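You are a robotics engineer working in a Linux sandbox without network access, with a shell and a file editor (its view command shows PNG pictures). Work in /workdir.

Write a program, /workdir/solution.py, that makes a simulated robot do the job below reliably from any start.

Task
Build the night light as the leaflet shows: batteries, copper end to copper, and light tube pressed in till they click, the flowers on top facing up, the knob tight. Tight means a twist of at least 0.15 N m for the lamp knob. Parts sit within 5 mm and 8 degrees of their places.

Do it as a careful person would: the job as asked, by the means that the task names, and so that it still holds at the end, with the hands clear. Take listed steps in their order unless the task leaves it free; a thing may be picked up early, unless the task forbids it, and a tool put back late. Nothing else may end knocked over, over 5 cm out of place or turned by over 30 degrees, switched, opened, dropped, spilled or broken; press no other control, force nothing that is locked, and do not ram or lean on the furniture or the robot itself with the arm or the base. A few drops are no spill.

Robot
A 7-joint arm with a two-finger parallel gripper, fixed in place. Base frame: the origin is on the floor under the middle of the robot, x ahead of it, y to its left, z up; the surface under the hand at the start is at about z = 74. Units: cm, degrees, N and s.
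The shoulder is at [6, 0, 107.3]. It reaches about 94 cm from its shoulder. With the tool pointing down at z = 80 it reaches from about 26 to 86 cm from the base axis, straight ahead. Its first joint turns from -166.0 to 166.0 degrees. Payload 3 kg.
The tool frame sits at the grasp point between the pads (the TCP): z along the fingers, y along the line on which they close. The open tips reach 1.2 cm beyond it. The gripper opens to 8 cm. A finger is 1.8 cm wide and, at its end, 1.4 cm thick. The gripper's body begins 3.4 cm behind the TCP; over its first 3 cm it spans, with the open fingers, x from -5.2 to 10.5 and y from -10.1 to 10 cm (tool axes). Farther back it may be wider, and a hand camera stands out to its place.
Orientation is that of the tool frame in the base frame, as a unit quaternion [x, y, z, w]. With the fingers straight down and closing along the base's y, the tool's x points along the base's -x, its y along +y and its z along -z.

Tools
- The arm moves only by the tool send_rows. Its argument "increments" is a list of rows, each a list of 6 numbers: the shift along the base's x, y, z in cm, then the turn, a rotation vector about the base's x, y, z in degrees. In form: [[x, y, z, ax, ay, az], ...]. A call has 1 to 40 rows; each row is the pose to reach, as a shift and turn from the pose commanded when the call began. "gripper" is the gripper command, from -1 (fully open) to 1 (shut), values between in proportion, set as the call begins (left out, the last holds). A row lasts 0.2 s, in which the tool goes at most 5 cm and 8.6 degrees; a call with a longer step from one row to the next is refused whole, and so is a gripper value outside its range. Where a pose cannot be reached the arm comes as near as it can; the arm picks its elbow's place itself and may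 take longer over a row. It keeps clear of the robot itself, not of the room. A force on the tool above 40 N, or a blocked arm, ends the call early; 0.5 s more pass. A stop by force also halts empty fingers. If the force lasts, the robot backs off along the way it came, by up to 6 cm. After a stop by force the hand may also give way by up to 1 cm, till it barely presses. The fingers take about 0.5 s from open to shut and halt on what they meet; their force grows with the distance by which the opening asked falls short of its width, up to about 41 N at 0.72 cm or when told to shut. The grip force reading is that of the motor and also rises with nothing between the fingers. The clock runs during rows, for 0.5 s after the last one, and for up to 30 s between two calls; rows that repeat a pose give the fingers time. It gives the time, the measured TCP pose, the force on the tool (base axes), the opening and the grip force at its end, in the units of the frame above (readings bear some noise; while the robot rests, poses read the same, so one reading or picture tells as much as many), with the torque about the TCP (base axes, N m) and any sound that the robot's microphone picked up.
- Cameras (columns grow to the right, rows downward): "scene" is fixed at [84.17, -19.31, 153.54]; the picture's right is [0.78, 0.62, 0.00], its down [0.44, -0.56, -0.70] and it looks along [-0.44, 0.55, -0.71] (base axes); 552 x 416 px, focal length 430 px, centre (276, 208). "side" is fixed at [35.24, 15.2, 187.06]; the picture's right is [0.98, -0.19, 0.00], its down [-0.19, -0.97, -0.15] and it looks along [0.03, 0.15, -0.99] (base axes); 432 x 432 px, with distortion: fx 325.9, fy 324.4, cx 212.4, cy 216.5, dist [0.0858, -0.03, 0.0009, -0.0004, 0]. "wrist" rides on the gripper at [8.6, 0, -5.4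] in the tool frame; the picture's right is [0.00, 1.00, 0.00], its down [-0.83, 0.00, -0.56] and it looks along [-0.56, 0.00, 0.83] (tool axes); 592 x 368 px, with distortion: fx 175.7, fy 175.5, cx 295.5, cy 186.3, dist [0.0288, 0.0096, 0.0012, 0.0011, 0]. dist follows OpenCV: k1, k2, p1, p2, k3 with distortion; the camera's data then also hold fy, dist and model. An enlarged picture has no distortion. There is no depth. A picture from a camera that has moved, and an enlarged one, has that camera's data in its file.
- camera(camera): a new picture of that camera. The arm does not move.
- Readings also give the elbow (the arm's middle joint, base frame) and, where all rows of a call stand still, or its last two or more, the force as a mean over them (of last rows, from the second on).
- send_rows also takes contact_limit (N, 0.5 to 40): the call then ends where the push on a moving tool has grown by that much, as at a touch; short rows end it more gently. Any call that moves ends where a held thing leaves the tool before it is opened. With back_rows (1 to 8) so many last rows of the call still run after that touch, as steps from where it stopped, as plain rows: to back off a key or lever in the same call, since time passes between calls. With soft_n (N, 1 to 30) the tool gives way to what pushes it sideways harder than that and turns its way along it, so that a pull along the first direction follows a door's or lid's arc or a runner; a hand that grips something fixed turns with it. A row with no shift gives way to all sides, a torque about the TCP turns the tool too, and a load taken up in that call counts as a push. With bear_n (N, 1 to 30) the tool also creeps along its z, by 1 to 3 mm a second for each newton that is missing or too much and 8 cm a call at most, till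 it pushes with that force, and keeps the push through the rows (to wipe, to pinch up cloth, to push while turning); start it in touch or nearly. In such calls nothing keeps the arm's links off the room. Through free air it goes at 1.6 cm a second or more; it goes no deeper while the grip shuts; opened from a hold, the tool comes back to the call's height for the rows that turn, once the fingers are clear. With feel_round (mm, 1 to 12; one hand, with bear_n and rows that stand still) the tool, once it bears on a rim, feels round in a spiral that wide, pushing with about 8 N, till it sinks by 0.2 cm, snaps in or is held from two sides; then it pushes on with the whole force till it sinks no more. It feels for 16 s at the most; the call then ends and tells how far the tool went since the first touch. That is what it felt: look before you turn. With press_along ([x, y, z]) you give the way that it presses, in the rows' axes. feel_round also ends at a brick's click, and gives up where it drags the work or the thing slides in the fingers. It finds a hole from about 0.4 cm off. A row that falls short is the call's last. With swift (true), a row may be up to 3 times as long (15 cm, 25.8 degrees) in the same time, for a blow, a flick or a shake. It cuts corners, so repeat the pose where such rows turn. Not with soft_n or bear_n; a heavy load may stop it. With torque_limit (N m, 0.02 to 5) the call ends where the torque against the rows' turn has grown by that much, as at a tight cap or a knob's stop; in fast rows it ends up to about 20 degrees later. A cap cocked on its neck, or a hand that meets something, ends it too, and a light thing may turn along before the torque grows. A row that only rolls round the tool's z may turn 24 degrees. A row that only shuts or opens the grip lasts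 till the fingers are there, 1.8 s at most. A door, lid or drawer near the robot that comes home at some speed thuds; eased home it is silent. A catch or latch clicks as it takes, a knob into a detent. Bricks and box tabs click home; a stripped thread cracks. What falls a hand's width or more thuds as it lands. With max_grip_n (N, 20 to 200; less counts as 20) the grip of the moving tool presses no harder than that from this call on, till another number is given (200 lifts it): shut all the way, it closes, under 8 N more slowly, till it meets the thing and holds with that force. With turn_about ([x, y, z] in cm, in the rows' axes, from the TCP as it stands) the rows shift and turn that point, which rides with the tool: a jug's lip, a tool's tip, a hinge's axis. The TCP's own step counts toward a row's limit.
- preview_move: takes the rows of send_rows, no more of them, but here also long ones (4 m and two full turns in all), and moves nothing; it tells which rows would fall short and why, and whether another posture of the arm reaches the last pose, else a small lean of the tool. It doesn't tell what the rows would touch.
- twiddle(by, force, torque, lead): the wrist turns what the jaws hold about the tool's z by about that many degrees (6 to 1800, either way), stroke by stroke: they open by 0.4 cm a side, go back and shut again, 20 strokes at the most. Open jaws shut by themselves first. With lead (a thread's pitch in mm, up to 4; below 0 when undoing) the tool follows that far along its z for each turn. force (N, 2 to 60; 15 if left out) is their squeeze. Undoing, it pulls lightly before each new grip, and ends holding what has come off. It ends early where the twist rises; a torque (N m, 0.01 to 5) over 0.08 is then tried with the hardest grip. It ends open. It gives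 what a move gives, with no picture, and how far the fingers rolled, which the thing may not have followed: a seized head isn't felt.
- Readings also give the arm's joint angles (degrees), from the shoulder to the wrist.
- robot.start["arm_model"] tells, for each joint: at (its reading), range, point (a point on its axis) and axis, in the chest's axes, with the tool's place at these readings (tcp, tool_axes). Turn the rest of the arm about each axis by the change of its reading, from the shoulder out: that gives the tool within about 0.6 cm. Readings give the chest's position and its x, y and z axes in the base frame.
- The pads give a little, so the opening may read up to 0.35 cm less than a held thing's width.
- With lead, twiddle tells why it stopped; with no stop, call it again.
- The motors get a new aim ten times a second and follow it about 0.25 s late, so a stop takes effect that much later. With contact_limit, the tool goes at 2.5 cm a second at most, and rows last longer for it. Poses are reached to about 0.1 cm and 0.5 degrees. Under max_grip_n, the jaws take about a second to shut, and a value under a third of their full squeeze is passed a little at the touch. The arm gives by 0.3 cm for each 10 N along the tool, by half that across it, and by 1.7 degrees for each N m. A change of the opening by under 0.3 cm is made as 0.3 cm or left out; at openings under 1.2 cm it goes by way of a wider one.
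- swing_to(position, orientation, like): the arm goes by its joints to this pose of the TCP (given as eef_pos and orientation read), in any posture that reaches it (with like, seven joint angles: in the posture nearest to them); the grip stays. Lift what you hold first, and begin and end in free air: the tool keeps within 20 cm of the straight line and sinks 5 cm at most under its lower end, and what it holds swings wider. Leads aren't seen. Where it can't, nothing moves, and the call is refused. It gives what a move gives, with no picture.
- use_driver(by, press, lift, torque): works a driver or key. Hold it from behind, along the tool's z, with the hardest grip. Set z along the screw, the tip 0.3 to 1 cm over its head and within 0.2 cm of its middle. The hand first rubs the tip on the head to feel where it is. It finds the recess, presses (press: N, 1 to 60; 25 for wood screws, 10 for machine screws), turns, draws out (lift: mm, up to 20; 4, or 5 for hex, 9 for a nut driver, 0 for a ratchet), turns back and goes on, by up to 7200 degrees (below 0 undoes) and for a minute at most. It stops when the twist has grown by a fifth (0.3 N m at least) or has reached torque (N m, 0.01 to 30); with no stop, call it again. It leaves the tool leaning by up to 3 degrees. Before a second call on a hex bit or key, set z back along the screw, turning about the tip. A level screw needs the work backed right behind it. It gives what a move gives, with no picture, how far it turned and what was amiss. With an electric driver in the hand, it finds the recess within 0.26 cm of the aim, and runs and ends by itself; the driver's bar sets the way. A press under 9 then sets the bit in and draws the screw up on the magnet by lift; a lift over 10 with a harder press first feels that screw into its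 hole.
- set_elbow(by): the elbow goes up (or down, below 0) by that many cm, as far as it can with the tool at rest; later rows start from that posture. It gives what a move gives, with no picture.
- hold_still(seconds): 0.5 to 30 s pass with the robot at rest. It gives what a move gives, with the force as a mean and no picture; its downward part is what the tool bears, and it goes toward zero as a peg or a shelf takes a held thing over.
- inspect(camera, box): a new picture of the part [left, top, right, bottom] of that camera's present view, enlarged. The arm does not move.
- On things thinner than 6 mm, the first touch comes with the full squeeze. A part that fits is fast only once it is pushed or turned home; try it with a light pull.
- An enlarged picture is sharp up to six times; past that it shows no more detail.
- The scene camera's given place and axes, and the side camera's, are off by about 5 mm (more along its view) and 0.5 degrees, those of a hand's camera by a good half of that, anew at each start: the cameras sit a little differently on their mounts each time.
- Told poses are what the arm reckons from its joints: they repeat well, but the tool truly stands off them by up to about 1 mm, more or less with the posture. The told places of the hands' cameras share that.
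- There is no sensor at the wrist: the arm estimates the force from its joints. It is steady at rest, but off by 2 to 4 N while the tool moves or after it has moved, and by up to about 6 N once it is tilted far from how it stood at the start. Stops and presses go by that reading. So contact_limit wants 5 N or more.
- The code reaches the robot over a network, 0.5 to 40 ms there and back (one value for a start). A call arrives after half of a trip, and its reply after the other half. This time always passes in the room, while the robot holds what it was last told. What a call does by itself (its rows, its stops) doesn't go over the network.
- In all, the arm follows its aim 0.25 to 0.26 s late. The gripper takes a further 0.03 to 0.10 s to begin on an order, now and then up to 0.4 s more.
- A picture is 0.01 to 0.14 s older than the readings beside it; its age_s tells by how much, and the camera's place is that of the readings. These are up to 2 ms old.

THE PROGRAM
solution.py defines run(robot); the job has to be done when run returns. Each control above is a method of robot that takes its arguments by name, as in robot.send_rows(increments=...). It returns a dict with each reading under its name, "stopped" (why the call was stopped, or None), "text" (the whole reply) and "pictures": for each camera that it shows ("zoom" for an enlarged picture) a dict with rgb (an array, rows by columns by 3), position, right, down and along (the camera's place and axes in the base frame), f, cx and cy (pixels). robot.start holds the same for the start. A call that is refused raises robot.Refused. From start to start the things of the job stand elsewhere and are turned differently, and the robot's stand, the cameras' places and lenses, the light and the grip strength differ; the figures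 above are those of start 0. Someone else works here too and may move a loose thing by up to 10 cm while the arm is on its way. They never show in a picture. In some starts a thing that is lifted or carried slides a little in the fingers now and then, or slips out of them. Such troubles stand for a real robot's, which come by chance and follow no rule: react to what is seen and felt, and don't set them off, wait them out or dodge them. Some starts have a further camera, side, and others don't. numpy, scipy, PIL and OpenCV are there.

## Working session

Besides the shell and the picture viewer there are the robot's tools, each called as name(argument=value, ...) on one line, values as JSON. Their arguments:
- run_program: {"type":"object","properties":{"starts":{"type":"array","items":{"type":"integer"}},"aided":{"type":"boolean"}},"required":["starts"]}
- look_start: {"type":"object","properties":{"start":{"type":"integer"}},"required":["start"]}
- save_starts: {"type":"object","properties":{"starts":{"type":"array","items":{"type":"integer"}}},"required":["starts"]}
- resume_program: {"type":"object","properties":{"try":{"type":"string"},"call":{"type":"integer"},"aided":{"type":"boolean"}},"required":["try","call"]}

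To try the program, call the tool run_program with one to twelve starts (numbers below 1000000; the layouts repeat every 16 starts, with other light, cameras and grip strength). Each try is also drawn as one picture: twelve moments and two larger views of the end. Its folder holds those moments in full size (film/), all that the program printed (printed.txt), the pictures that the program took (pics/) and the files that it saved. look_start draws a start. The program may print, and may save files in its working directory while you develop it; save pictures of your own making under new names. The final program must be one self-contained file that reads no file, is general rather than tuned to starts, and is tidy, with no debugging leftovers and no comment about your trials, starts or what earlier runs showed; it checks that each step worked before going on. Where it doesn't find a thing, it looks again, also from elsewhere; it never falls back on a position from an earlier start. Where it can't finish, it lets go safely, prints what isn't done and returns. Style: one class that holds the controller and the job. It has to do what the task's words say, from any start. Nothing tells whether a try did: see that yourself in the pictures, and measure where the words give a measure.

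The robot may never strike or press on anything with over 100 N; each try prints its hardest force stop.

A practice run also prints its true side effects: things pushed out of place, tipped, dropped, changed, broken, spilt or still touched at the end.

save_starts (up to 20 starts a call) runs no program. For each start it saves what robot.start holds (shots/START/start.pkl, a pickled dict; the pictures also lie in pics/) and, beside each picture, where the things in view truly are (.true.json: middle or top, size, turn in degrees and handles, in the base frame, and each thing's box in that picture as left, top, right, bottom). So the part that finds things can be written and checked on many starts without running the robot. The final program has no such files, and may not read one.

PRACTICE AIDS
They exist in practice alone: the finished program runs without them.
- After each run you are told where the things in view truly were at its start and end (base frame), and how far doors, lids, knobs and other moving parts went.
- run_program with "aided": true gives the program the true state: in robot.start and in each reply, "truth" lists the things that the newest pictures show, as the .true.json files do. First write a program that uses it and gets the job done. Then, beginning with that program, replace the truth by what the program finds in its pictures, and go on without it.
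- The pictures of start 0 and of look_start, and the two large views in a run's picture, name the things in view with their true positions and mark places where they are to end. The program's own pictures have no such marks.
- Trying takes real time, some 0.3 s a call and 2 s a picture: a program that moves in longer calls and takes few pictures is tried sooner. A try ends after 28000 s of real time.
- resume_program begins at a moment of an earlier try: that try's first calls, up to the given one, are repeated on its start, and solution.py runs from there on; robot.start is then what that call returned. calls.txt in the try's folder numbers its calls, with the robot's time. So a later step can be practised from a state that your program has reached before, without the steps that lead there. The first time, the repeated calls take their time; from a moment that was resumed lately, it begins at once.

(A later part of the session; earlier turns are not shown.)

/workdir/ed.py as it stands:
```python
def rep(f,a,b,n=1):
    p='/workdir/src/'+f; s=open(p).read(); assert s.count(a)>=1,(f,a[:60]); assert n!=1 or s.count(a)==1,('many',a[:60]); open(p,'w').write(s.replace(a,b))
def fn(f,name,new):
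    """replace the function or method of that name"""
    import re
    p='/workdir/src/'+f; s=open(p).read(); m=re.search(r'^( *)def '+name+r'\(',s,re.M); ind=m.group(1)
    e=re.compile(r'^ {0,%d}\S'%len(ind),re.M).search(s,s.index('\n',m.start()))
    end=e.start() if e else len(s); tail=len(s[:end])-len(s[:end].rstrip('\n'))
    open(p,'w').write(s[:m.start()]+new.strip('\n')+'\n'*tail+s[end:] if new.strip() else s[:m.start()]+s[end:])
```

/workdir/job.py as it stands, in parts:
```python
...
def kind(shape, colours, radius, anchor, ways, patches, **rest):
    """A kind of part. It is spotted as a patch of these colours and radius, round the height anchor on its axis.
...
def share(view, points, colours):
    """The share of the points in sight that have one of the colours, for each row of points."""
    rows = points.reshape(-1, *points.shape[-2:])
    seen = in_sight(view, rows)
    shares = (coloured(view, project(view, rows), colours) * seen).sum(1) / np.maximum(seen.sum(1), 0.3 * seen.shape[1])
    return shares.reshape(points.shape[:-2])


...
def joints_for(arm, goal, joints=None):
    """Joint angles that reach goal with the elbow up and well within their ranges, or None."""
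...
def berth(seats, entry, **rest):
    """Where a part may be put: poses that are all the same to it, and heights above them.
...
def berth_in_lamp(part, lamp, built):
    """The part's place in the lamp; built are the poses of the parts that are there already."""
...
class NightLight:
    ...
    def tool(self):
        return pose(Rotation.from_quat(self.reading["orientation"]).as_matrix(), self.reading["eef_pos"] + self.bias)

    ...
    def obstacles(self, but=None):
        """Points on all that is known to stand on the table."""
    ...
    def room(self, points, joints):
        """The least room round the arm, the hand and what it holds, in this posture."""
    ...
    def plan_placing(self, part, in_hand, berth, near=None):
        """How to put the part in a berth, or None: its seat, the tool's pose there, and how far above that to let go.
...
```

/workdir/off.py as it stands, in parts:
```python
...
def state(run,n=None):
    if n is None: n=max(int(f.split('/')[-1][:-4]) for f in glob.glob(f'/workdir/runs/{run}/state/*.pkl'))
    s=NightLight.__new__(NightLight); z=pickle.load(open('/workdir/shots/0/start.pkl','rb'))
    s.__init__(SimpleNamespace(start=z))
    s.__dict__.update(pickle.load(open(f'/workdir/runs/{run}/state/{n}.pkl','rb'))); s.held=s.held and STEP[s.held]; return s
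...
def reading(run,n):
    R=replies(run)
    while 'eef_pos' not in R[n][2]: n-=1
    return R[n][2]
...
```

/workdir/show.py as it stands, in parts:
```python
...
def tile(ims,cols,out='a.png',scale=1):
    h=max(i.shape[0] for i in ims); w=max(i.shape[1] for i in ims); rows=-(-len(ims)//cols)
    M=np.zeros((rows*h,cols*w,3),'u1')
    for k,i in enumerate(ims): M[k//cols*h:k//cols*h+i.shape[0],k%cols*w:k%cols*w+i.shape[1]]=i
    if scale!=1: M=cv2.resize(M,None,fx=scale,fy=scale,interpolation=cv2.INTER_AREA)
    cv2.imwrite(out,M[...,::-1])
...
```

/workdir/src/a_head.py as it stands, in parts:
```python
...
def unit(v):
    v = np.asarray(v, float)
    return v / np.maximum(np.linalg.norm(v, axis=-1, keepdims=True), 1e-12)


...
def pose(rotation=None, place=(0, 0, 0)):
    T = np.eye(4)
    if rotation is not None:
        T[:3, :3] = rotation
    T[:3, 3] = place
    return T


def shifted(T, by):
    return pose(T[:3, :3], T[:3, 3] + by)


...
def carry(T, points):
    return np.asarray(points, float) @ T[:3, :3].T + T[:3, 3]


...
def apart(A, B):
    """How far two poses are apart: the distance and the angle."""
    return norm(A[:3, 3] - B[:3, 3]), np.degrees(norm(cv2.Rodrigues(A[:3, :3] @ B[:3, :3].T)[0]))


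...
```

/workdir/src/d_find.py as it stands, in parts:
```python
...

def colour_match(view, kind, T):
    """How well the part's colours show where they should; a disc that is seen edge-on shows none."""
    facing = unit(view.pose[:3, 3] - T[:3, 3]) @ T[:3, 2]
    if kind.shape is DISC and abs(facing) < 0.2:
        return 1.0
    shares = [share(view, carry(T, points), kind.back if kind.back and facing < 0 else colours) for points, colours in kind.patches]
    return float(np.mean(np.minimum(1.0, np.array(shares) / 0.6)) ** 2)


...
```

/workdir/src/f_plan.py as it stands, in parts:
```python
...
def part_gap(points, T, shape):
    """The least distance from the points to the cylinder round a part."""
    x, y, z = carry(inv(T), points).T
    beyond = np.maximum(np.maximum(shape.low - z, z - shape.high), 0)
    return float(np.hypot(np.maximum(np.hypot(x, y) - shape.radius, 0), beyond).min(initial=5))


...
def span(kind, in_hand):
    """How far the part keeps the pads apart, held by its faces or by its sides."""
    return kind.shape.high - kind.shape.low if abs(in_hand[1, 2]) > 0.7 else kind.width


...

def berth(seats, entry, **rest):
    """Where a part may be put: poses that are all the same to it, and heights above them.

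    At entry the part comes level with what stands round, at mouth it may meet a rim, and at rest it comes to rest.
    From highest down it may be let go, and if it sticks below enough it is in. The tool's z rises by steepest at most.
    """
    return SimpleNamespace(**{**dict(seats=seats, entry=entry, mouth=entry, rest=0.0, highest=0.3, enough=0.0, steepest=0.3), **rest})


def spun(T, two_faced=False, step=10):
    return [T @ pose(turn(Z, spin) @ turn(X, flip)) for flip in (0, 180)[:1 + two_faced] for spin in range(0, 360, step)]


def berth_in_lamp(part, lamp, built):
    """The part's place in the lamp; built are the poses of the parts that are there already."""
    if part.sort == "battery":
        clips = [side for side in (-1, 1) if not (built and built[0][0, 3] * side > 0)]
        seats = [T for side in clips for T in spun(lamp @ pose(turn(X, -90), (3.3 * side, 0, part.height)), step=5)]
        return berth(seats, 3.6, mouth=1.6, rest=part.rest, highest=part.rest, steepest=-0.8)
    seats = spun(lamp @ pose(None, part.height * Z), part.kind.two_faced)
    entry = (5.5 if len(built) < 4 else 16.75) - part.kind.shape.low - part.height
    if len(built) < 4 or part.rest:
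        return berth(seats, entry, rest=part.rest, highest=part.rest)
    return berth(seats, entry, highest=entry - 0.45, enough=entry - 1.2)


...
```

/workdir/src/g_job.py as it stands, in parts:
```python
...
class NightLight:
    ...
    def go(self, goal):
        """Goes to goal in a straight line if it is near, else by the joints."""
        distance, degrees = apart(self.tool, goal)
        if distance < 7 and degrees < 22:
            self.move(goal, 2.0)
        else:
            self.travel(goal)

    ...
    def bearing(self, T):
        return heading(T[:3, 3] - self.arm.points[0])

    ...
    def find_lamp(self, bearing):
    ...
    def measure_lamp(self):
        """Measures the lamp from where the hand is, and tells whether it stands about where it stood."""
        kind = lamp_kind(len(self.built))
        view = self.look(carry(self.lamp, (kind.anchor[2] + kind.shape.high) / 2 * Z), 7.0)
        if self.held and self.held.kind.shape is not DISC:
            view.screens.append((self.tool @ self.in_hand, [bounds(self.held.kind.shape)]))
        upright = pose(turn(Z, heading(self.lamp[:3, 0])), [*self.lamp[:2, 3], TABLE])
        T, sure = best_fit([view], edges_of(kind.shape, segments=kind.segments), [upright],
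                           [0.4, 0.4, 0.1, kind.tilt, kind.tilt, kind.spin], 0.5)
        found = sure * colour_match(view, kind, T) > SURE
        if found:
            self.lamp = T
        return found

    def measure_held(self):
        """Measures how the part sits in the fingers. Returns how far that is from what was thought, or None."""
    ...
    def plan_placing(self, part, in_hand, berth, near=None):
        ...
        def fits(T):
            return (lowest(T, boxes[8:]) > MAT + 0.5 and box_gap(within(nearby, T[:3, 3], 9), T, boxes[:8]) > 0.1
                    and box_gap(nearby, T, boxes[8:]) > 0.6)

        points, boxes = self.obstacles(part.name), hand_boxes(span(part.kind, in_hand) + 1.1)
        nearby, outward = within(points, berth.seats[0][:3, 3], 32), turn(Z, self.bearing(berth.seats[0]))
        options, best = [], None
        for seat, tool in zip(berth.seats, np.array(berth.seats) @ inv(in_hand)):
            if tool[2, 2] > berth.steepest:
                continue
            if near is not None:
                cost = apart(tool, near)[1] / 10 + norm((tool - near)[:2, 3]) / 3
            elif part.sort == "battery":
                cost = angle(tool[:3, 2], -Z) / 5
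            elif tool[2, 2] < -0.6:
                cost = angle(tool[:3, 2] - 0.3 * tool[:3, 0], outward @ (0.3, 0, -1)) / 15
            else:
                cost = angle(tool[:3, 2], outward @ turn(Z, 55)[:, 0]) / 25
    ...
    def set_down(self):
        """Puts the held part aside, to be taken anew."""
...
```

```bash
cd /workdir && sed -n 401,780p src/g_job.py
```

```text
            else:
                cost = angle(tool[:3, 2], outward @ turn(Z, 55)[:, 0]) / 25
            options.append((cost, seat, tool))
        for cost, seat, tool in sorted(options, key=lambda option: option[0]):
            if best and cost > best.cost:
                break
            if not all(fits(shifted(tool, rise * Z)) for rise in (berth.highest, berth.entry + 1)):
                continue
            above, release = joints_for(self.arm, shifted(tool, (berth.entry + 5) * Z)), berth.highest
            while above is not None and release > berth.rest and fits(shifted(tool, (release - 0.15) * Z)):
                release = max(berth.rest, release - 0.15)
            joints = None if above is None else joints_for(self.arm, shifted(tool, release * Z), above)
            if joints is None or arm_gap(points, self.arm, joints) < 1.5:
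                continue
            cost += max(strain(self.arm, joints), strain(self.arm, above)) + (release - berth.rest) / 10
            if best is None or cost < best.cost:
                best = SimpleNamespace(cost=cost, berth=berth, seat=seat, tool=tool, release=release)
        return best

    def plan_grasp(self, part, near=None):
        """The best way to take the part, or None: the tool's pose and its opening, with the most room round them.

        It prefers one in which the part can go straight to its place, and one that keeps the tool near the pose near.
        """
        def rated(awkward, tool, opening):
            boxes = hand_boxes(opening)
            short = max(0, ground + 0.12 - lowest(tool, boxes[:8]), MAT + 0.3 - lowest(tool, boxes[8:])) / -tool[2, 2]
            while short < 0.6 and len(shoulder) and box_gap(shoulder, backed(tool, short), boxes) < 0.1:
                short += 0.1
            tool = backed(tool, short)
            in_hand, room = squared(kind, inv(tool) @ T), 5
            askew = np.sin(np.radians(angle(tool[:3, :3] @ in_hand[:3, 2], T[:3, 2])))
            shallow = (carry(inv(tool), middle)[2] - grip_depth(kind) + askew * span(kind, in_hand) / 2) / (kind.depth + 0.2)
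            cost = awkward + 2.5 * max(0, shallow) + sum(4 for miss in self.misses if np.all(np.less(apart(tool, miss), (2, 25))))
            cost += angle(-tool[:3, 0], middle * (1, 1, 0)) / 400 if near is None else min(0.8, apart(tool, near)[1] / 25)
            if shallow > 1 or cost > best.cost or not in_reach(self.arm, tool):
                return best
            shut = hand_boxes(span(kind, in_hand))
            for stop, hand in chain(((backed(tool, by), boxes) for by in (0, 1.5, 4, 9)), ((shifted(tool, by * Z), shut) for by in (0, 4))):
                room = min(room, box_gap(nearby, stop, hand))
                crowding = 2 * max(0, 1.5 - room) + 8 * max(0, 0.3 - room)
                if room < -0.6 or cost + crowding > best.cost:
                    return best
            cost += crowding + 3 * (kind.shape is not DISC and hidden(nearby, backed(tool, 4), middle))
            joints = joints_for(self.arm, tool) if cost < best.cost and box_gap(skin, tool, boxes[8:]) > 0.4 else None
            above = None if joints is None else joints_for(self.arm, backed(tool, 9), joints)
            if above is None or min(arm_gap(points, self.arm, q) for q in (above, joints)) < 1.2:
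                return best
            hold = tuple(np.round(in_hand[:3, 2:].ravel(), 1))
            if hold not in fitting:
                fitting[hold] = self.plan_placing(part, in_hand, place) is not None
            cost += max(strain(self.arm, joints), strain(self.arm, above)) + 4.5 * (not fitting[hold])
            return SimpleNamespace(cost=cost, awkward=awkward, tool=tool, opening=opening, room=room) if cost < best.cost else best

        kind, T = part.kind, self.loose[part.name]
        points, skin, middle = self.obstacles(part.name), carry(T, kind.shape.skin), carry(T, kind.grip * Z)
        nearby, ground = within(points, middle, 30), TABLE if skin[:, 2].min() < MAT - 0.35 else MAT
        shoulder = skin[(np.hypot(*kind.shape.skin[:, :2].T) > kind.width / 2 + 0.2) & (part.sort == "cover")]
        place, fitting, best = berth_in_lamp(part, self.lamp, self.built), {}, SimpleNamespace(cost=np.inf, room=-1)
        for way in grasps(kind, T):
            if way[0] > min(best.cost, 7):
                break
            best = rated(*way)
        if -1 < best.room < 1 and kind.shape is not DISC:
            rough = best
            for jitter in JITTERS:
                best = rated(rough.awkward, nudged(rough.tool, jitter), rough.opening)
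        return best if best.room > 0.1 else None

    def free_places(self, radius):
        """Places where the table shows bare all round, the roomiest first."""
        bearing = self.bearing(self.lamp)
        self.travel(self.station(bearing, 44))
        places = np.array([self.arm.points[0] * (1, 1, 0) + turn(Z, bearing + offset) @ (reach, 0, TABLE)
                           for offset, reach in product(range(-40, 41, 5), range(44, 73, 4))])
        around = np.vstack([circle(r, 0, 24) for r in np.linspace(1, radius + 3, 5)])
        places = places[share(self.look(), places[:, None] + around, "wood") > 0.97]
        room = cdist(places[:, :2], self.obstacles()[:, :2]).min(axis=1) - radius
        return [places[i] for i in np.argsort(-room) if room[i] > 4]

    def plan_aside(self, part):
        """How to put the held part out of the hand: back in its holder, or on the table, upright if it can be."""
        if part.name in self.homes:
            berths = [berth_at_home(part.kind, self.homes[part.name])]
        else:
            places = self.free_places(max(part.kind.shape.radius, part.kind.shape.high))[:4]
            berths = [berth_on_table(part.kind, place, tilt) for tilt in (0, 90)[part.sort == "battery":] for place in places]
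        for place in berths:
            plan = self.plan_placing(part, self.in_hand, place, self.taken_at if part.name in self.homes else None)
            if plan:
                return plan
        raise RuntimeError("there is no place to set it down")

    # ------------------------------------------------------------ taking and putting

    def make_room(self, part):
        """Moves the discs that still wait to the rack's empty front slots, if they stand near the part."""
        waiting = [name for name in DISCS if name in self.loose]
        place = self.loose.pop(part.name)
        if part.kind.shape is DISC or not any(apart(self.loose[name], place)[0] < 22 for name in waiting):
            raise RuntimeError("there is no way to take it")
        for name, slot in zip(waiting, self.slots):
            if apart(self.homes[name], slot)[0] > 3:
                self.loose[part.name] = place
                self.fetch(STEP[name])
                self.homes[name] = slot
                self.set_down()

    def close_in(self, part):
        """Brings the open hand before the part, which has to lie still in two views. Returns the grasp."""
        name, near = part.name, None
        for _ in range(8):
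            if name not in self.loose:
                self.search(name)
            rough = self.plan_grasp(part, near)
            if rough is None:
                self.make_room(part)
                continue
            self.open(rough.opening)
            if part.kind.shape is DISC:
                self.go(shifted(backed(rough.tool, 6), 9 * self.loose[name][:3, 2]))
            else:
                self.go(backed(rough.tool, 9))
            near = rough.tool
            grasp = self.remeasure(name, True) and self.plan_grasp(part, near)
            if not grasp or np.any(np.greater(apart(grasp.tool, near), (2.5, 20))):
                continue
            if grasp.opening != rough.opening:
                self.open(grasp.opening)
            before, hover = self.loose[name], backed(grasp.tool, max(3.5, part.kind.depth + 1.5))
            self.move(backed(grasp.tool, 6 if part.kind.shape is DISC else 8.5))
            if grasp.room < 1 and not self.move(hover, 0.5, touch=6):
                self.misses.append(grasp.tool)
            else:
                self.settle(hover)
                if self.remeasure(name, False) and apart(self.loose[name], before)[0] < 0.5:
                    return shifted(grasp.tool, carry(self.loose[name], part.kind.grip * Z) - carry(before, part.kind.grip * Z))
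            self.move(backed(grasp.tool, 9))
        raise RuntimeError("the hand does not get to where it can take it")

    def fetch(self, part):
        """Takes the part and lifts it clear."""
        self.seat, self.clicked = None, False
        grasp = self.close_in(part)
        self.misses.append(grasp)
        self.move(backed(grasp, max(2.2, part.kind.depth + 0.5)))
        self.move(grasp, 0.4, touch=6)
        if apart(self.tool, grasp)[0] > min(part.kind.depth, 1) + 0.25:
            raise RuntimeError("something is in the way of the fingers")
        in_hand = squared(part.kind, inv(self.tool) @ self.loose[part.name])
        self.shut(25 if part.sort == "washer" else 200)
        if not -0.45 < self.reading["width"] - span(part.kind, in_hand) < 0.3:
            raise RuntimeError("the fingers did not close on it as they should")
        del self.loose[part.name], self.misses[-1]
        self.held, self.in_hand, self.taken_at = part, in_hand, self.tool
        self.move(shifted(self.tool, 3 * Z), 0.7)
        self.move(shifted(self.tool, 3 * Z))

    def bring(self, part):
        """Carries the part over its place and measures it and the lamp from there. Returns the plan to put it."""
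        plan, settled, doubts = None, False, 0
        for count in range(7):
            plan = self.plan_placing(part, self.in_hand, berth_in_lamp(part, self.lamp, self.built), plan and plan.tool)
            if plan is None:
                raise RuntimeError("it cannot be placed as it is held")
            if settled:
                return plan
            above, before = shifted(plan.tool, (plan.berth.entry + 4 + count % 3) * Z), self.lamp
            self.go(shifted(above, -7 * unit(above[:3, 0] * (1, 1, 0))) if part.sort == "cover" else above)
            slid = self.measure_held()
            doubts += slid is None
            if doubts > 1:
                raise RuntimeError("it does not show clearly in the fingers")
            if self.measure_lamp():
                settled = slid is not None and slid < 0.35 and apart(self.lamp, before)[0] < 1.5
            else:
                self.find_lamp(self.bearing(self.lamp))
        raise RuntimeError("it does not keep still over the lamp")

    def sway_down(self, depth, sway):
        """Goes down by depth in small circles, so that a rim slips over another. Tells whether nothing held it up."""
        rest = self.reading["force"][2]
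        for drop in np.diff(np.linspace(0, depth, int(depth / 0.35) + 2)):
            circling = np.vstack([circle(sway, 0, 6), (0, 0, 0)]) - np.outer(np.arange(1, 8) / 7, drop * Z)
            if self.call("send_rows", increments=np.pad(circling, ((0, 0), (0, 3))).tolist()) or self.push(rest) > 7:
                self.ease_off(rest)
                return False
        return True

    def lower(self, plan, sway):
        """Lowers the held part into its berth, swaying it past each rim that it meets. Tells whether it got in."""
        def height():
            return (self.tool - plan.tool)[2, 3]

        if norm((self.tool - plan.tool)[:2, 3]) > 1.5:
            self.move(shifted(plan.tool, height() * Z))
        self.move(shifted(plan.tool, (plan.berth.entry + 1.2) * Z), 2.0)
        mouth, low_enough = plan.berth.mouth, plan.release + 0.25
        for _ in range(3):
            self.settle(shifted(plan.tool, (max(mouth, plan.release) + 0.3) * Z))
            if not self.sway_down(height() - max(plan.release, mouth - 0.9), sway):
                break
            if height() > low_enough - 0.1:
                self.move(shifted(plan.tool, plan.release * Z), 0.3, touch=6)
            mouth = height()
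            if mouth < low_enough:
                break
        return height() < max(low_enough, plan.berth.enough)

    def put(self, planner):
        """Puts the held part where planner() plans it, swaying more after each miss."""
        for sway in (0.15, 0.22, 0.32):
            if self.lower(planner(), sway):
                return
            self.rise()
        raise RuntimeError("it does not go into its place")

    def rise(self):
        """Goes straight up till the fingers and what they hold are clear of all that stands near."""
        points, tool = self.obstacles(), self.tool
        top = points[np.linalg.norm((points - tool[:3, 3])[:, :2], axis=1) < 9, 2].max(initial=MAT + 2)
        low = carry(tool @ self.in_hand, self.held.kind.shape.skin)[:, 2].min() if self.held else np.inf
        rise = min(top + 4.5 - min(low, tool[2, 3]), 20)
        if rise > 0.5:
            self.move(shifted(tool, rise * Z), 2.0)

    def let_go(self):
        """Opens the fingers a little and draws them clear."""
        self.open(max(1.25, self.reading["width"] + 1.1))
        if self.tool[2, 2] > -0.6:
            self.move(backed(self.tool, 4.2), 0.7)
        self.rise()

    def set_down(self):
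        """Puts the held part aside, to be taken anew."""
        part, self.seat = self.held, None
        self.rise()
        plan = self.plan_aside(part)
        self.travel(shifted(plan.tool, (plan.berth.entry + 5) * Z))
        self.put(lambda: plan)
        self.remember(part.name, plan.seat)
        self.let_go()

    # ------------------------------------------------------------ the steps

    def press(self, floor, most):
        """Presses down till a click is heard, with most (N) at most and no lower than floor, and eases off again."""
        rest = self.reading["force"][2]
        for _ in range(12):
            if self.clicked or self.push(rest) > most or self.tool[2, 3] < floor:
                break
            if self.call("send_rows", increments=[[0, 0, -k / 8, 0, 0, 0] for k in (1, 2)]):
                break
        self.ease_off(rest)

    def press_battery(self, part):
        """Presses the battery that lies in the clip's mouth home with the shut fingertips."""
        self.let_go()
        T = self.seated(part, part.rest)
        if T is None:
            raise RuntimeError("it does not lie in its clip")
        along = unit(self.seat[:3, 2] * np.sign(self.seat[:3, 2] @ self.tool[:3, 1]))
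        tips = frame(along, -Z, [*T[:2, 3], self.seat[2, 3] + 1.9])
        self.go(backed(tips, 5))
        self.shut(200)
        self.settle(backed(tips, 1.0))
        self.press(tips[2, 3] - 0.25, 22)
        self.rise()

    def hold_from_above(self, part, T):
        """Takes the upright part at T squarely from above, unless it is held that way."""
        grasp = pose(pointing_down(self.bearing(T)), carry(T, (part.kind.grip + 1.2 - part.kind.depth) * Z))
        if not self.held or angle(self.tool[:3, 2], -Z) > 4 or norm((self.tool - grasp)[:2, 3]) > 0.35:
            self.let_go()
            self.open(part.kind.width + 1.8)
            self.go(backed(grasp, 7))
            self.settle(backed(grasp, 4.5))
            if not self.move(grasp, 0.4, touch=6):
                raise RuntimeError("something is in the way of the fingers")
            self.shut(200)

    def screw_knob(self):
        """Turns the knob down its thread and tightens it."""
        self.held = None
        for _ in range(4):
            if "torque" in self.call("twiddle", by=900, force=15, torque=KNOB_TORQUE, lead=1.5):
                return
        raise RuntimeError("it does not get tight")

    def fasten(self, part, T):
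        """Presses or screws home the part that rests at T, if it is one that needs it."""
        if part.sort == "knob":
            self.hold_from_above(part, T)
            self.screw_knob()
        elif part.rest and not self.clicked:
            if part.sort == "battery":
                self.press_battery(part)
            else:
                self.hold_from_above(part, T)
                self.press(self.tool[2, 3] - 1.0, 28)
            if not self.clicked:
                self.loose[part.name], self.seat, self.held = T, None, None
                raise RuntimeError("it did not click")

    def seated(self, part, above=0.0):
        """The part's pose if it shows in its seat, or by at most that much above it. Looks from up to four sides."""
        middle = (part.kind.shape.low + part.kind.shape.high) / 2 * Z
        for moved in chain([None], islice(self.visit(self.viewpoints(carry(self.seat, middle), 24)), 3)):
            if moved is not None and part.kind.shape.radius < 5:
                place = inv(self.lamp) @ self.seat
                self.measure_lamp()
                self.seat = self.lamp @ place
            view = self.look(carry(self.seat, middle), 7.0 if part.sort == "tube" else part.kind.shape.radius + 2.5)
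            T, sure = measure([view], part.kind, [shifted(self.seat, rise * Z) for rise in {0, above}], 0.25)
            off = (T - self.seat)[:3, 3]
            if sure > SURE and norm(off - np.clip(off[2], 0, above) * Z) < 0.4:
                return T
        return None

    def do(self, part):
        """One step of the leaflet. A part that got to its place before a mishap is not fetched again."""
        def planner():
            plan = self.bring(part)
            self.seat = plan.seat
            return plan

        T = None if self.seat is None else self.seated(part, part.rest)
        if T is None:
            self.fetch(part)
            self.put(planner)
            T = self.last_seen[part.name] = shifted(self.seat, part.rest * Z)
        self.fasten(part, T)
        self.let_go()
        if self.seated(part) is None:
            raise RuntimeError("it does not sit in its place")
        self.built.append(inv(self.lamp) @ self.seat)
        self.seat = None

    def recover(self):
        """Gets the hand free after a mishap."""
        if self.held:
            self.set_down()
        else:
            self.let_go()

    def attempt(self, name, work, *arguments, tries=7):
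        """Tries a piece of work till it succeeds, and tells whether it did."""
        for count in range(tries):
            try:
                if count:
                    self.recover()
                work(*arguments)
                return True
            except (RuntimeError, self.robot.Refused) as trouble:
                print(f"{name}: {trouble}")
        return False

    def give_up(self):
        """Leaves the hand empty and clear; a part that finds no place is lowered till it rests on something."""
        if not self.attempt("letting go", self.recover, tries=1) and self.held:
            self.move(shifted(self.tool, (TABLE - self.tool[2, 3]) * Z), 1.0, touch=6)
            self.let_go()

    def build(self):
        if self.attempt("survey", self.survey, tries=3) and all(self.attempt(part.name, self.do, part) for part in STEPS[len(self.built):]):
            print("The night light is built.")
        else:
            self.attempt("letting go", self.give_up, tries=1)
            print("Not done:", ", ".join(part.name for part in STEPS[len(self.built):]))


def run(robot):
    NightLight(robot).build()
```

```bash
cd /workdir && cat dev.py ed.py off.py lg.sh; cat fits.py | head -40
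```

```text
"""Development wrapper: logs calls, saves fits as overlays, snapshots the state for resuming."""
import sys, os, pickle, time, traceback, shutil, copy
sys.path.insert(0,'/workdir')
import numpy as np, cv2
import job
from job import *
np.set_printoptions(precision=2,suppress=True,linewidth=170)
LOG=None
def log(*a):
    print(*a,file=LOG,flush=True)
def draw(view,pts,col=(0,255,0),im=None):
    im=(view.rgb*255).astype('u1').copy() if im is None else im
    for u in project(view,pts):
        if np.all(np.abs(u)<5000): cv2.circle(im,(int(u[0]*16),int(u[1]*16)),10,col,-1,cv2.LINE_AA,4)
    return im
def brief(a):
    o={}
    for k,v in a.items():
        if k=='increments': o['n']=len(v); o['to']=np.round(v[-1],2).tolist()
        elif k in('orientation',): pass
        elif isinstance(v,(list,tuple,np.ndarray)): o[k]=np.round(v,0 if k in('like','box') else 1).tolist()
        else: o[k]=round(v,2) if isinstance(v,float) else v
    return ' '.join(f'{k}={v}' for k,v in o.items())
class Proxy:
    def __init__(s,robot,first=0):
        s.r=robot; s.n=first; s.start=robot.start; s.Refused=robot.Refused; s.replies=[]; s.truth=[]; s.cpu=time.process_time()
    def __getattr__(s,name):
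        def f(**a):
            cpu=time.process_time()-s.cpu
            try: r=getattr(s.r,name)(**a)
            except s.Refused as e:
                log(f'   -- {name} {brief(a)} REFUSED {e}'); s.replies.append((name,a,str(e))); s.cpu=time.process_time(); raise
            s.n+=1; s.replies.append((name,a,r))
            if r.get('truth'): s.truth=r['truth']
            if name in('camera','inspect'): log(f'{s.n:4d} t={r.get("time")} cpu={cpu:.1f} {name} {brief(a)}')
            else:
                extra=' '.join(l for l in r['text'].split('\n') if l.startswith(('heard','fingers rolled','strokes')) or 'reach' in l)
                log(f'{s.n:4d} t={r["time"]} cpu={cpu:.1f} {name} {brief(a)} -> p={r["eef_pos"]} F={r["force"]} w={r["width"]} {(r["stopped"] or "")[:90]} {extra[:150]}')
            s.cpu=time.process_time()
            return r
        return f
FITS=[0,0]
def patch(proxy,pics=True):
    orig=job.best_fit
    def best_fit(views,edges,starts,spread,reach):
        T,score=orig(views,edges,starts,spread,reach)
        FITS[1]=FITS[1]+1 if FITS[0]==proxy.n else 0; FITS[0]=proxy.n
        who=sys._getframe(1).f_code.co_name
        log(f'       fit{FITS[1]} {who} score {score:.2f} at {T[:3,3]} axis {T[:3,2]}')
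        if pics:
            im=draw(views[0],carry(T,edges(T,views[0])[0]))
            cv2.putText(im,f'{proxy.n}.{FITS[1]} {who} {score:.2f}',(4,16),0,.55,(255,0,255),2)
            cv2.imwrite(f'fits/{proxy.n:04d}_{FITS[1]}.jpg',im[...,::-1],[1,88])
        return T,score
    job.best_fit=best_fit
    om=job.measure
    def measure(*a,**k):
        T,sure=om(*a,**k); log(f'       measure sure {sure:.2f}'); return T,sure
    job.measure=measure
NAMES={'battery':'lamp battery','cover':'battery cover','tube':'light tube','disc':'mirror disc','flower disc':'flower disc','knob':'lamp knob'}
def versus(proxy,sort,T):
    if sort=='foot': name,p='lamp foot',T[:3,3]
    else:
        sh=KINDS[sort].shape; name=NAMES.get(sort,sort); p=carry(T,(sh.low+sh.high)/2*Z)
    c=[t for t in proxy.truth if name in t['name']]
    if not c: return ''
    t=min(c,key=lambda t:norm(np.array(t['centre'])-p))
    return f" | ERR {p-t['centre']} truth yaw {t['yaw']} tilt {t['tilt']}"
class Dev(NightLight):
    stop_after=None
    def snapshot(s,tag):
        d={k:v for k,v in s.__dict__.items() if k not in('robot',)}
        d['reading']={k:v for k,v in s.reading.items() if k!='pictures'}
        d['held']=s.held and s.held.name
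        pickle.dump(d,open(f'state/{s.robot.n}.pkl','wb')); log(f'=== {tag} (state {s.robot.n})')
    def remember(s,name,T):
        super().remember(name,T); T=s.loose[name]
        log(f'     remember {name} {T[:3,3]} axis {T[:3,2]}'+versus(s.robot,STEP[name].sort,T))
    def measure_lamp(s,*a,**k):
        v=super().measure_lamp(*a,**k); log(f'     lamp {"ok" if v else "NOT"} {s.lamp[:3,3]} yaw {heading(s.lamp[:3,0]):.1f} tilt {angle(s.lamp[:3,2],Z):.2f}'+versus(s.robot,'foot',s.lamp)); return v
    def measure_held(s,*a,**k):
        d=super().measure_held(*a,**k); T=s.tool@s.in_hand
        log(f'     held {s.held.name} moved {d and round(d,2)} in_hand {s.in_hand[:3,3]} axis {s.in_hand[:3,2]}'+versus(s.robot,s.held.sort,T)); return d
    def do(s,part,*a,**k):
        s.snapshot('do '+part.name)
        if s.stop_after is not None and len(s.built)>=s.stop_after: raise KeyboardInterrupt
        try: return super().do(part,*a,**k)
        except RuntimeError as e: log('!!!',part.name,e); raise
    def lower(s,plan,sway):
        r=super().lower(plan,sway); log(f'     lowered {r} sway {sway} left {(s.tool-plan.tool)[2,3]:.2f} release {plan.release:.2f} entry {plan.berth.entry:.2f}'); return r
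    def recover(s):
        s.snapshot('recover')
        try: return super().recover()
        except RuntimeError as e: log('!!! recover',e); raise
    def survey(s):
        if not getattr(s,'resumed',False): super().survey()
def main(robot,resume=None,stop_after=None,script=None):
    global LOG
    LOG=open('log.txt','w'); os.makedirs('fits',exist_ok=True); os.makedirs('state',exist_ok=True)
    shutil.copy(job.__file__,'job_used.py')
    proxy=Proxy(robot,resume[1] if resume else 0); patch(proxy)
    if resume:
        s=Dev.__new__(Dev); fresh=dict(robot.start); 
        if 'arm_model' not in fresh:
            z=pickle.load(open('/workdir/shots/0/start.pkl','rb')); proxy.start={**z,**fresh}
        s.__init__(proxy)
        s.__dict__.update(pickle.load(open(f'/workdir/runs/{resume[0]}/state/{resume[1]}.pkl','rb')))
        s.held=s.held and STEP[s.held]; s.resumed=True
    else: s=Dev(proxy)
    s.stop_after=stop_after
    try: script(s) if script else s.build()
    except KeyboardInterrupt: print('stopped as asked')
    except Exception:
        tb=traceback.format_exc(); log(tb); print(tb[-900:])
    finally:
        pickle.dump((dict(proxy.start),proxy.replies),open('replies.pkl','wb')); print('calls',proxy.n,'time',s.reading['time'])
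def rep(f,a,b,n=1):
    p='/workdir/src/'+f; s=open(p).read(); assert s.count(a)>=1,(f,a[:60]); assert n!=1 or s.count(a)==1,('many',a[:60]); open(p,'w').write(s.replace(a,b))
def fn(f,name,new):
    """replace the function or method of that name"""
    import re
    p='/workdir/src/'+f; s=open(p).read(); m=re.search(r'^( *)def '+name+r'\(',s,re.M); ind=m.group(1)
    e=re.compile(r'^ {0,%d}\S'%len(ind),re.M).search(s,s.index('\n',m.start()))
    end=e.start() if e else len(s); tail=len(s[:end])-len(s[:end].rstrip('\n'))
    open(p,'w').write(s[:m.start()]+new.strip('\n')+'\n'*tail+s[end:] if new.strip() else s[:m.start()]+s[end:])
"""offline helpers"""
import sys,pickle,glob
sys.path.insert(0,'/workdir')
from job import *
import job,show
from dev import draw
np.set_printoptions(precision=2,suppress=True,linewidth=170)
def state(run,n=None):
    if n is None: n=max(int(f.split('/')[-1][:-4]) for f in glob.glob(f'/workdir/runs/{run}/state/*.pkl'))
    s=NightLight.__new__(NightLight); z=pickle.load(open('/workdir/shots/0/start.pkl','rb'))
    s.__init__(SimpleNamespace(start=z))
    s.__dict__.update(pickle.load(open(f'/workdir/runs/{run}/state/{n}.pkl','rb'))); s.held=s.held and STEP[s.held]; return s
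_R={}
def replies(run):
    if run not in _R:
        st,R=pickle.load(open(f'/workdir/runs/{run}/replies.pkl','rb')); R=[r for r in R if not isinstance(r[2],str)]
        first=int([l for l in open(f'/workdir/runs/{run}/log.txt') if ' t=' in l[:8]][0].split()[0])
        _R[run]={first+i:r for i,r in enumerate(R)}
    return _R[run]
def reading(run,n):
    R=replies(run)
    while 'eef_pos' not in R[n][2]: n-=1
    return R[n][2]
def view(run,n,s):
    P=list(replies(run)[n][2]['pictures'].values())[0]; v=make_view(P,s.fix,s.gain)
    v.screens.append((v.told@inv(MOUNT),hand_boxes(reading(run,n)['width'])[:10])); return v
# lg.sh RUN from to : compact log of calls from..to
awk -v a=$2 -v b=$3 '/^ *[0-9]+ t=/{n=$1} n>=a&&n<=b' runs/$1/log.txt | grep -v "measure sure" | sed -e 's/ cpu=[0-9.]*//; s/t=None //; s/camera=wrist//; s/send_rows/rows/; s/position=//; s/, /,/g; s/  */ /g; s/\.0\([],]\)/\1/g; s/; the commanded.*//; s/box=.*//' | cut -c1-${4:-170}
"""python3 fits.py RUN a b c-d ... : overlays (or raw pictures) of these calls -> a.png"""
import sys,glob,cv2,show
run=sys.argv[1] if '/' in sys.argv[1] else 'runs/'+sys.argv[1]
ims=[]
def R():
    import off; return off.replies(run.split('/')[-1])
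for a in sys.argv[2:]:
    if '.' in a:
        n,k=a.split('.'); fs=[f'{run}/fits/{int(n):04d}_{k}.jpg']
    elif a.startswith('r'): fs=[int(a[1:])]
    else:
        lo,hi=(a.split('-')*2)[:2] if '-' in a else (a,a); fs=[]
        for n in range(int(lo),int(hi)+1):
            fs+=sorted(glob.glob(f'{run}/fits/{n:04d}_*.jpg')) or ([n] if n in R() and R()[n][2].get('pictures') else [])
    for f in fs:
        if isinstance(f,int): im=list(R()[f][2]['pictures'].values())[0]['rgb'].copy(); cv2.putText(im,str(f),(4,16),0,.55,(255,0,255),2)
        else: im=cv2.imread(f)[...,::-1].copy()
        ims.append(im)
n=len(ims); show.tile(ims,1 if n==1 else 2 if n<=4 else 3 if n<=12 else 4,'a.png',1 if n<=4 else .75 if n<=12 else .56); print(n)
```

```bash
cd /workdir && grep -n "===\|!!!" runs/024_start1/log.txt | head -30; cat t6.py | head -60; cat t9.py
```

```text
104:=== do first battery (state 39)
125:!!! first battery it cannot be placed as it is held
126:=== recover (state 51)
138:=== do first battery (state 60)
191:=== do second battery (state 95)
246:=== do cover (state 132)
267:!!! cover there is no clear way for the arm
268:=== recover (state 144)
272:!!! recover there is no place to set it down
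273:=== recover (state 147)
276:!!! recover there is no place to set it down
277:=== recover (state 149)
280:!!! recover there is no place to set it down
281:=== recover (state 151)
284:!!! recover there is no place to set it down
285:=== recover (state 153)
288:!!! recover there is no place to set it down
289:=== recover (state 155)
292:!!! recover there is no place to set it down
293:=== recover (state 157)
296:!!! recover there is no place to set it down
"""offline: can every part of every saved layout be taken (truth poses)?"""
from off import *
import json,time
def scene(n):
    st=pickle.load(open(f'shots/{n}/start.pkl','rb')); s=NightLight(SimpleNamespace(start=st)); T={}
    for f in glob.glob(f'shots/{n}/pics/*.true.json'):
        for t in json.load(open(f))['things']: T[(t['name'],tuple(t['centre']))]=t
    T=list(T.values()); bat=iter(['first battery','second battery']); discs=[]
    for t in T:
        c=np.array(t['centre']); R=turn(Z,t['yaw']); nm=t['name']
        if nm=='lamp foot': s.lamp=pose(R,[*c[:2],74])
        elif nm=='battery cover': s.remember('cover',pose(R,c-1.9*Z))
        elif nm=='lamp battery': s.remember(next(bat),pose(R@turn(X,-90),c))
        elif nm=='light tube': s.remember('tube',pose(R,c+6.2*Z))
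        elif nm=='fibre washer': s.remember('washer',pose(R,c))
        elif 'ring' in nm: s.remember(nm,pose(R,c if t['tilt']<5 else [*c[:2],75.7]))
        elif 'disc' in nm: discs.append(t)
    fl=np.array([t for t in discs if 'flower' in t['name']][0]['centre'])
    discs.sort(key=lambda t:-norm(t['centre']-fl)); z=unit(np.array(discs[0]['centre'])-fl)
    for t in discs:
        name=DISCS[4-int(round(norm(t['centre']-fl)/5.6))]; D=frame(Z,z,t['centre'])
        s.holders[name]=carry(D, lattice(np.linspace(-5, 5, 15), (-4.4,), (-1, 0, 1))); s.remember(name,D)
    return s
if __name__=='__main__':
  for n in map(int,sys.argv[1:]):
    s=scene(n); out=[]
    for part in STEPS:
        if part.name in s.loose:
            t0=time.time(); T=s.loose[part.name]
            try:
                G=s.plan_grasp(part)
                if G is None: raise RuntimeError
                g,o=G.tool,G.opening; ih=squared(part.kind,inv(g)@T); p=s.plan_placing(part,ih,berth_in_lamp(part,s.lamp,s.built))
                a=angle(g[:3,2],-Z); dt=time.time()-t0
                if p is None or a>15 or dt>3 or abs(o-span(part.kind,ih)-1.8)>.05: out.append(f'{part.name}: tilt {a:.0f} spare {o-span(part.kind,ih):.1f} room {G.room:.2f} z {ih[2,3]:.1f} {"" if p else "UNPLACEABLE"} {dt:.0f}s')
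                if 0: print(part.name,p and (round(p.release,2),round(p.berth.entry,2),round(p.cost,1)))
            except RuntimeError as e: out.append(f'{part.name}: FAIL')
            s.loose.pop(part.name,None)
        else: out.append(f'({part.name})') if part.name!='knob' else 0
        seats=berth_in_lamp(part,s.lamp,s.built).seats; s.built.append(inv(s.lamp)@seats[0])
    print(n,' | '.join(out),flush=True)
from t6 import *
s=scene(10)
for part in STEPS[:4]:
    s.loose.pop(part.name,None); s.built.append(inv(s.lamp)@berth_in_lamp(part,s.lamp,s.built).seats[0])
part=STEP['red ring']; kind=part.kind; T=s.loose[part.name]; pts=s.obstacles(part.name); rack=s.loose[DISCS[4]]
rng=np.random.default_rng(0); res=[]
near=within(pts,T[:3,3],30)
yaw0=heading(-rack[:3,2]); print('rack yaw',yaw0,'bearing',s.bearing(T))
for k in range(30000):
    yaw=yaw0+rng.choice([0,180])+rng.uniform(-50,50); roll=rng.uniform(-15,15); pitch=rng.uniform(-25,25); aside=rng.choice([-2.25,2.25,-2,2]); dx=rng.uniform(-.3,.3)
    R=pointing_down(yaw)@turn(X,roll)@turn(Y,pitch); tool=pose(R,T[:3,3]+R@(dx,aside,-.6)); b=hand_boxes(8 if abs(aside)>2.1 else 7.6)
    short=max(0,MAT+.12-lowest(tool,b[:8]))/-tool[2,2]; tool=backed(tool,short)
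    if short>.7 or not in_reach(s.arm,backed(tool,9)) or not in_reach(s.arm,tool): continue
    room=min(box_gap(near,backed(tool,by),b) for by in (0,1.5,4,9))
    if room>.15:
        q=joints_for(s.arm,tool); q2=None if q is None else joints_for(s.arm,backed(tool,9),q)
        if q2 is not None: res.append((room,yaw-yaw0,roll,pitch,aside,dx,short,arm_gap(pts,s.arm,q),q[3]))
res.sort(reverse=True); print(len(res)); print(np.array(res[:25]))
```

```bash
cd /workdir && export OMP_NUM_THREADS=1 && sh lg.sh 024_start1 132 147 && python3 - <<'E'
from off import *
s=state('024_start1',144); part=s.held
print(s.lamp[:3,3], s.tool[:3,3], s.joints, s.in_hand)
plan=s.plan_placing(part,s.in_hand,berth_in_lamp(part,s.lamp,s.built))
print(plan.tool,plan.berth.entry)
above=shifted(plan.tool,(plan.berth.entry+4)*Z)
pts=s.obstacles()
for off in (7,4,0):
    g=shifted(above,-off*unit(above[:3,0]*(1,1,0)))
    q=joints_for(s.arm,g); print(off,g[:3,3],q, q is not None and s.room(pts,q))
E
```

```text
 132 inspect 
 fit0 measure score 0.73 at [55.91 52.09 76.86] axis [ 0.94 0.35 -0.02]
=== do cover (state 132)
 133 t=149.9 rows n=1 to=[0,0,0,0,0,0] gripper=-0.34 -> p=[55.95,52.21,83.78] F=[0.4,-0.9,0.2] w=5.3 
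 134 t=153.7 swing_to [7.9,78.1,93.9] like=[89,54,-0,56,0,71,9] -> p=[8,78.01,93.95] F=[0,0.2,0.3] w=5.3 
 135 t=155.4 swing_to [7.9,78.1,87.9] like=[89,57,-0,58,0,65,9] -> p=[7.94,78.05,87.92] F=[-1.8,0,-1.1] w=5.3 
 136 inspect 
 fit0 measure score 0.88 at [ 7.98 77.9 74.85] axis [ 0. -0. 1.]
 fit1 measure score 0.88 at [ 7.98 77.9 74.85] axis [ 0. -0. 1.]
 remember cover [ 7.98 77.9 74.85] axis [ 0. -0. 1.] | ERR [-0.12 0. 0.07] truth yaw 46.0 tilt 0
 137 t=157.2 rows n=1 to=[0.12,-0.11,-0.58,-0.07,0.09,-0.18] -> p=[8.05,77.94,87.33] F=[-1.8,1.2,-0.4] w=5.3 
 138 t=158.3 rows n=3 to=[0.01,-0,-4.99,-0.07,0.09,0.3] -> p=[8.06,77.98,82.39] F=[-1.1,-1,0.1] w=5.3 
 139 inspect 
 fit0 measure score 0.85 at [ 7.96 77.89 74.85] axis [ 0. -0.01 1. ]
 remember cover [ 7.96 77.89 74.85] axis [ 0. -0. 1.] | ERR [-0.14 -0.01 0.07] truth yaw 46.0 tilt 0
 140 t=159.3 rows n=1 to=[-0,-0.05,-1.34,0.06,-0.25,-0.02] -> p=[8.07,77.91,81.07] F=[0.7,-0.1,1.3] w=5.3 
 141 t=161.1 rows n=6 to=[-0.01,0.02,-2.22,-0.01,-0.16,-0.02] contact_limit=6 -> p=[8.08,77.96,78.84] F=[0.6,0.1,1.1] w=5.3 
 142 t=162.5 rows n=1 to=[0,0,0,0,0,0] gripper=1.0 max_grip_n=200 -> p=[8.08,77.96,78.85] F=[0.7,0.1,0.9] w=3.42 
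 143 t=164.1 rows n=5 to=[0,0,3,0,0,0] -> p=[8.02,77.93,81.83] F=[-0.4,-0.5,-1.7] w=3.42 
 144 t=164.9 rows n=1 to=[0,0,3,0,0,0] -> p=[8.07,77.87,84.81] F=[-1.7,-0.2,-0.7] w=3.42 
!!! cover there is no clear way for the arm
=== recover (state 144)
 145 t=165.7 rows n=1 to=[0,0,0.51,0,0,0] -> p=[8.07,77.96,85.33] F=[-3.2,0.8,-2.6] w=3.42 
 146 t=169.3 swing_to [35.1,33,108] like=[49,-19,-0,138,0,61,-0] -> p=[35.01,32.98,108.01] F=[0,-0.9,2.1] w=3.42 
 147 camera 
!!! recover there is no place to set it down
=== recover (state 147)
[54.79 55.44 74.  ] [ 7.97 77.83 84.81] [87.9 59.2  1.1 59.  -1.4 61.8  9.1] [[ 0.98 -0.17 -0.    0.04]
 [-0.17 -0.98 -0.    0.  ]
 [-0.    0.   -1.    3.99]
 [ 0.    0.    0.    1.  ]]
[[-0.65 -0.76  0.   54.81]
 [-0.76  0.65  0.   55.47]
 [-0.   -0.   -1.   79.59]
 [ 0.    0.    0.    1.  ]] 3.9
7 [59.37 60.78 87.49] None False
4 [57.42 58.5  87.49] [48.68 56.86 -0.   59.23  0.01 63.88 -0.65] 3.999797277539372
0 [54.81 55.47 87.49] [48.64 46.79 -0.   77.37  0.01 55.82 -0.68] 4.0000071858736845
```

```bash
cd /workdir && export OMP_NUM_THREADS=1 && python3 - <<'E'
from ed import *
# 1: lamp colour check on its first patch only
rep('d_find.py','''def colour_match(view, kind, T):
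    """How well the part's colours show where they should; a disc that is seen edge-on shows none."""''','''def colour_match(view, kind, T, count=None):
    """How well the colours of the part's first patches show where they should; a disc seen edge-on shows none."""''')
rep('d_find.py','''    shares = [share(view, carry(T, points), kind.back if kind.back and facing < 0 else colours) for points, colours in kind.patches]''',
'''    shares = [share(view, carry(T, points), kind.back if kind.back and facing < 0 else colours)
              for points, colours in kind.patches[:count]]''')
rep('g_job.py','found = sure * colour_match(view, kind, T) > SURE','found = sure * colour_match(view, kind, T, 1) > SURE')
# 3, 4: berths
fn('f_plan.py','berth','''
def berth(seats, entry, **rest):
    """Where a part may be put: poses that are all the same to it, and heights above them.

    At entry the part comes level with what stands round, at mouth it may meet a rim, and at rest it comes to rest.
    From highest down it may be let go, and if it sticks below enough it is in. The tool's z rises by steepest at most.
    The part may have to be held by_faces, and aside from the berth for the camera to see that.
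    """
    return SimpleNamespace(**{**dict(seats=seats, entry=entry, mouth=entry, rest=0.0, highest=0.3, enough=0.0,
                                     steepest=0.3, by_faces=False, aside=0.0), **rest})


def overlooking(berth, tool):
    """The pose from which the berth is measured before the part goes in with the tool at that pose."""
    return shifted(tool, (berth.entry + 5) * Z - berth.aside * unit(tool[:3, 0] * (1, 1, 0)))
''')
rep('f_plan.py','highest=part.rest, steepest=-0.8)','highest=part.rest, steepest=-0.9, by_faces=True)')
rep('f_plan.py','''        return berth(seats, entry, rest=part.rest, highest=part.rest)''','''        return berth(seats, entry, rest=part.rest, highest=part.rest, aside=7.0 * (part.sort == "cover"))''')
rep('g_job.py','''            if tool[2, 2] > berth.steepest:
                continue''','''            if tool[2, 2] > berth.steepest or (berth.by_faces and abs(in_hand[1, 2]) < 0.7):
                continue''')
rep('g_job.py','''            if not all(fits(shifted(tool, rise * Z)) for rise in (berth.highest, berth.entry + 1)):
                continue
            above, release = joints_for(self.arm, shifted(tool, (berth.entry + 5) * Z)), berth.highest''','''            over = overlooking(berth, tool)
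            if not (all(fits(shifted(tool, rise * Z)) for rise in (berth.highest, berth.entry + 1))
                    and fits(over) and part_gap(nearby, over @ in_hand, part.kind.shape) > 1):
                continue
            above, release = joints_for(self.arm, over), berth.highest''')
fn('g_job.py','bring','''
    def bring(self, part):
        """Carries the part over its place and measures it and the lamp from there. Returns the plan to put it."""
        plan, settled, doubts, failures = None, False, 0, 0
        for count in range(7):
            plan = self.plan_placing(part, self.in_hand, berth_in_lamp(part, self.lamp, self.built), plan and plan.tool)
            if plan is None:
                raise RuntimeError("it cannot be placed as it is held")
            if settled:
                return plan
            self.go(shifted(overlooking(plan.berth, plan.tool), (count % 3 - 1) * Z))
            slid, before = self.measure_held(), self.lamp
            doubts += slid is None
            if doubts > 1:
                raise RuntimeError("it does not show clearly in the fingers")
            if self.measure_lamp():
                settled = slid is not None and slid < 0.35 and apart(self.lamp, before)[0] < 1.5
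            elif (failures := failures + 1) > 1:
                if part.sort == "cover":    # it fills the camera's view
                    self.set_down()
                self.find_lamp(self.bearing(self.lamp))
                if not self.held:
                    break
        raise RuntimeError("it did not come to rest over the lamp")
''')
rep('g_job.py','''        if not -0.45 < self.reading["width"] - span(part.kind, in_hand) < 0.3:''','''        if not -0.45 < self.reading["width"] - span(part.kind, in_hand) < 0.55:''')
E
python3 -V; python3 - <<'E'
import sys; sys.path.insert(0,'/workdir')
import cv2,glob
import show
ims=[cv2.imread(f)[...,::-1] for f in ['/workdir/shots/10/pics/000_scene.png','/workdir/shots/9/pics/000_scene.png']]
show.tile(ims,2,'/workdir/a.png',1.6)
E
```

```text
Python 3.13.15
```

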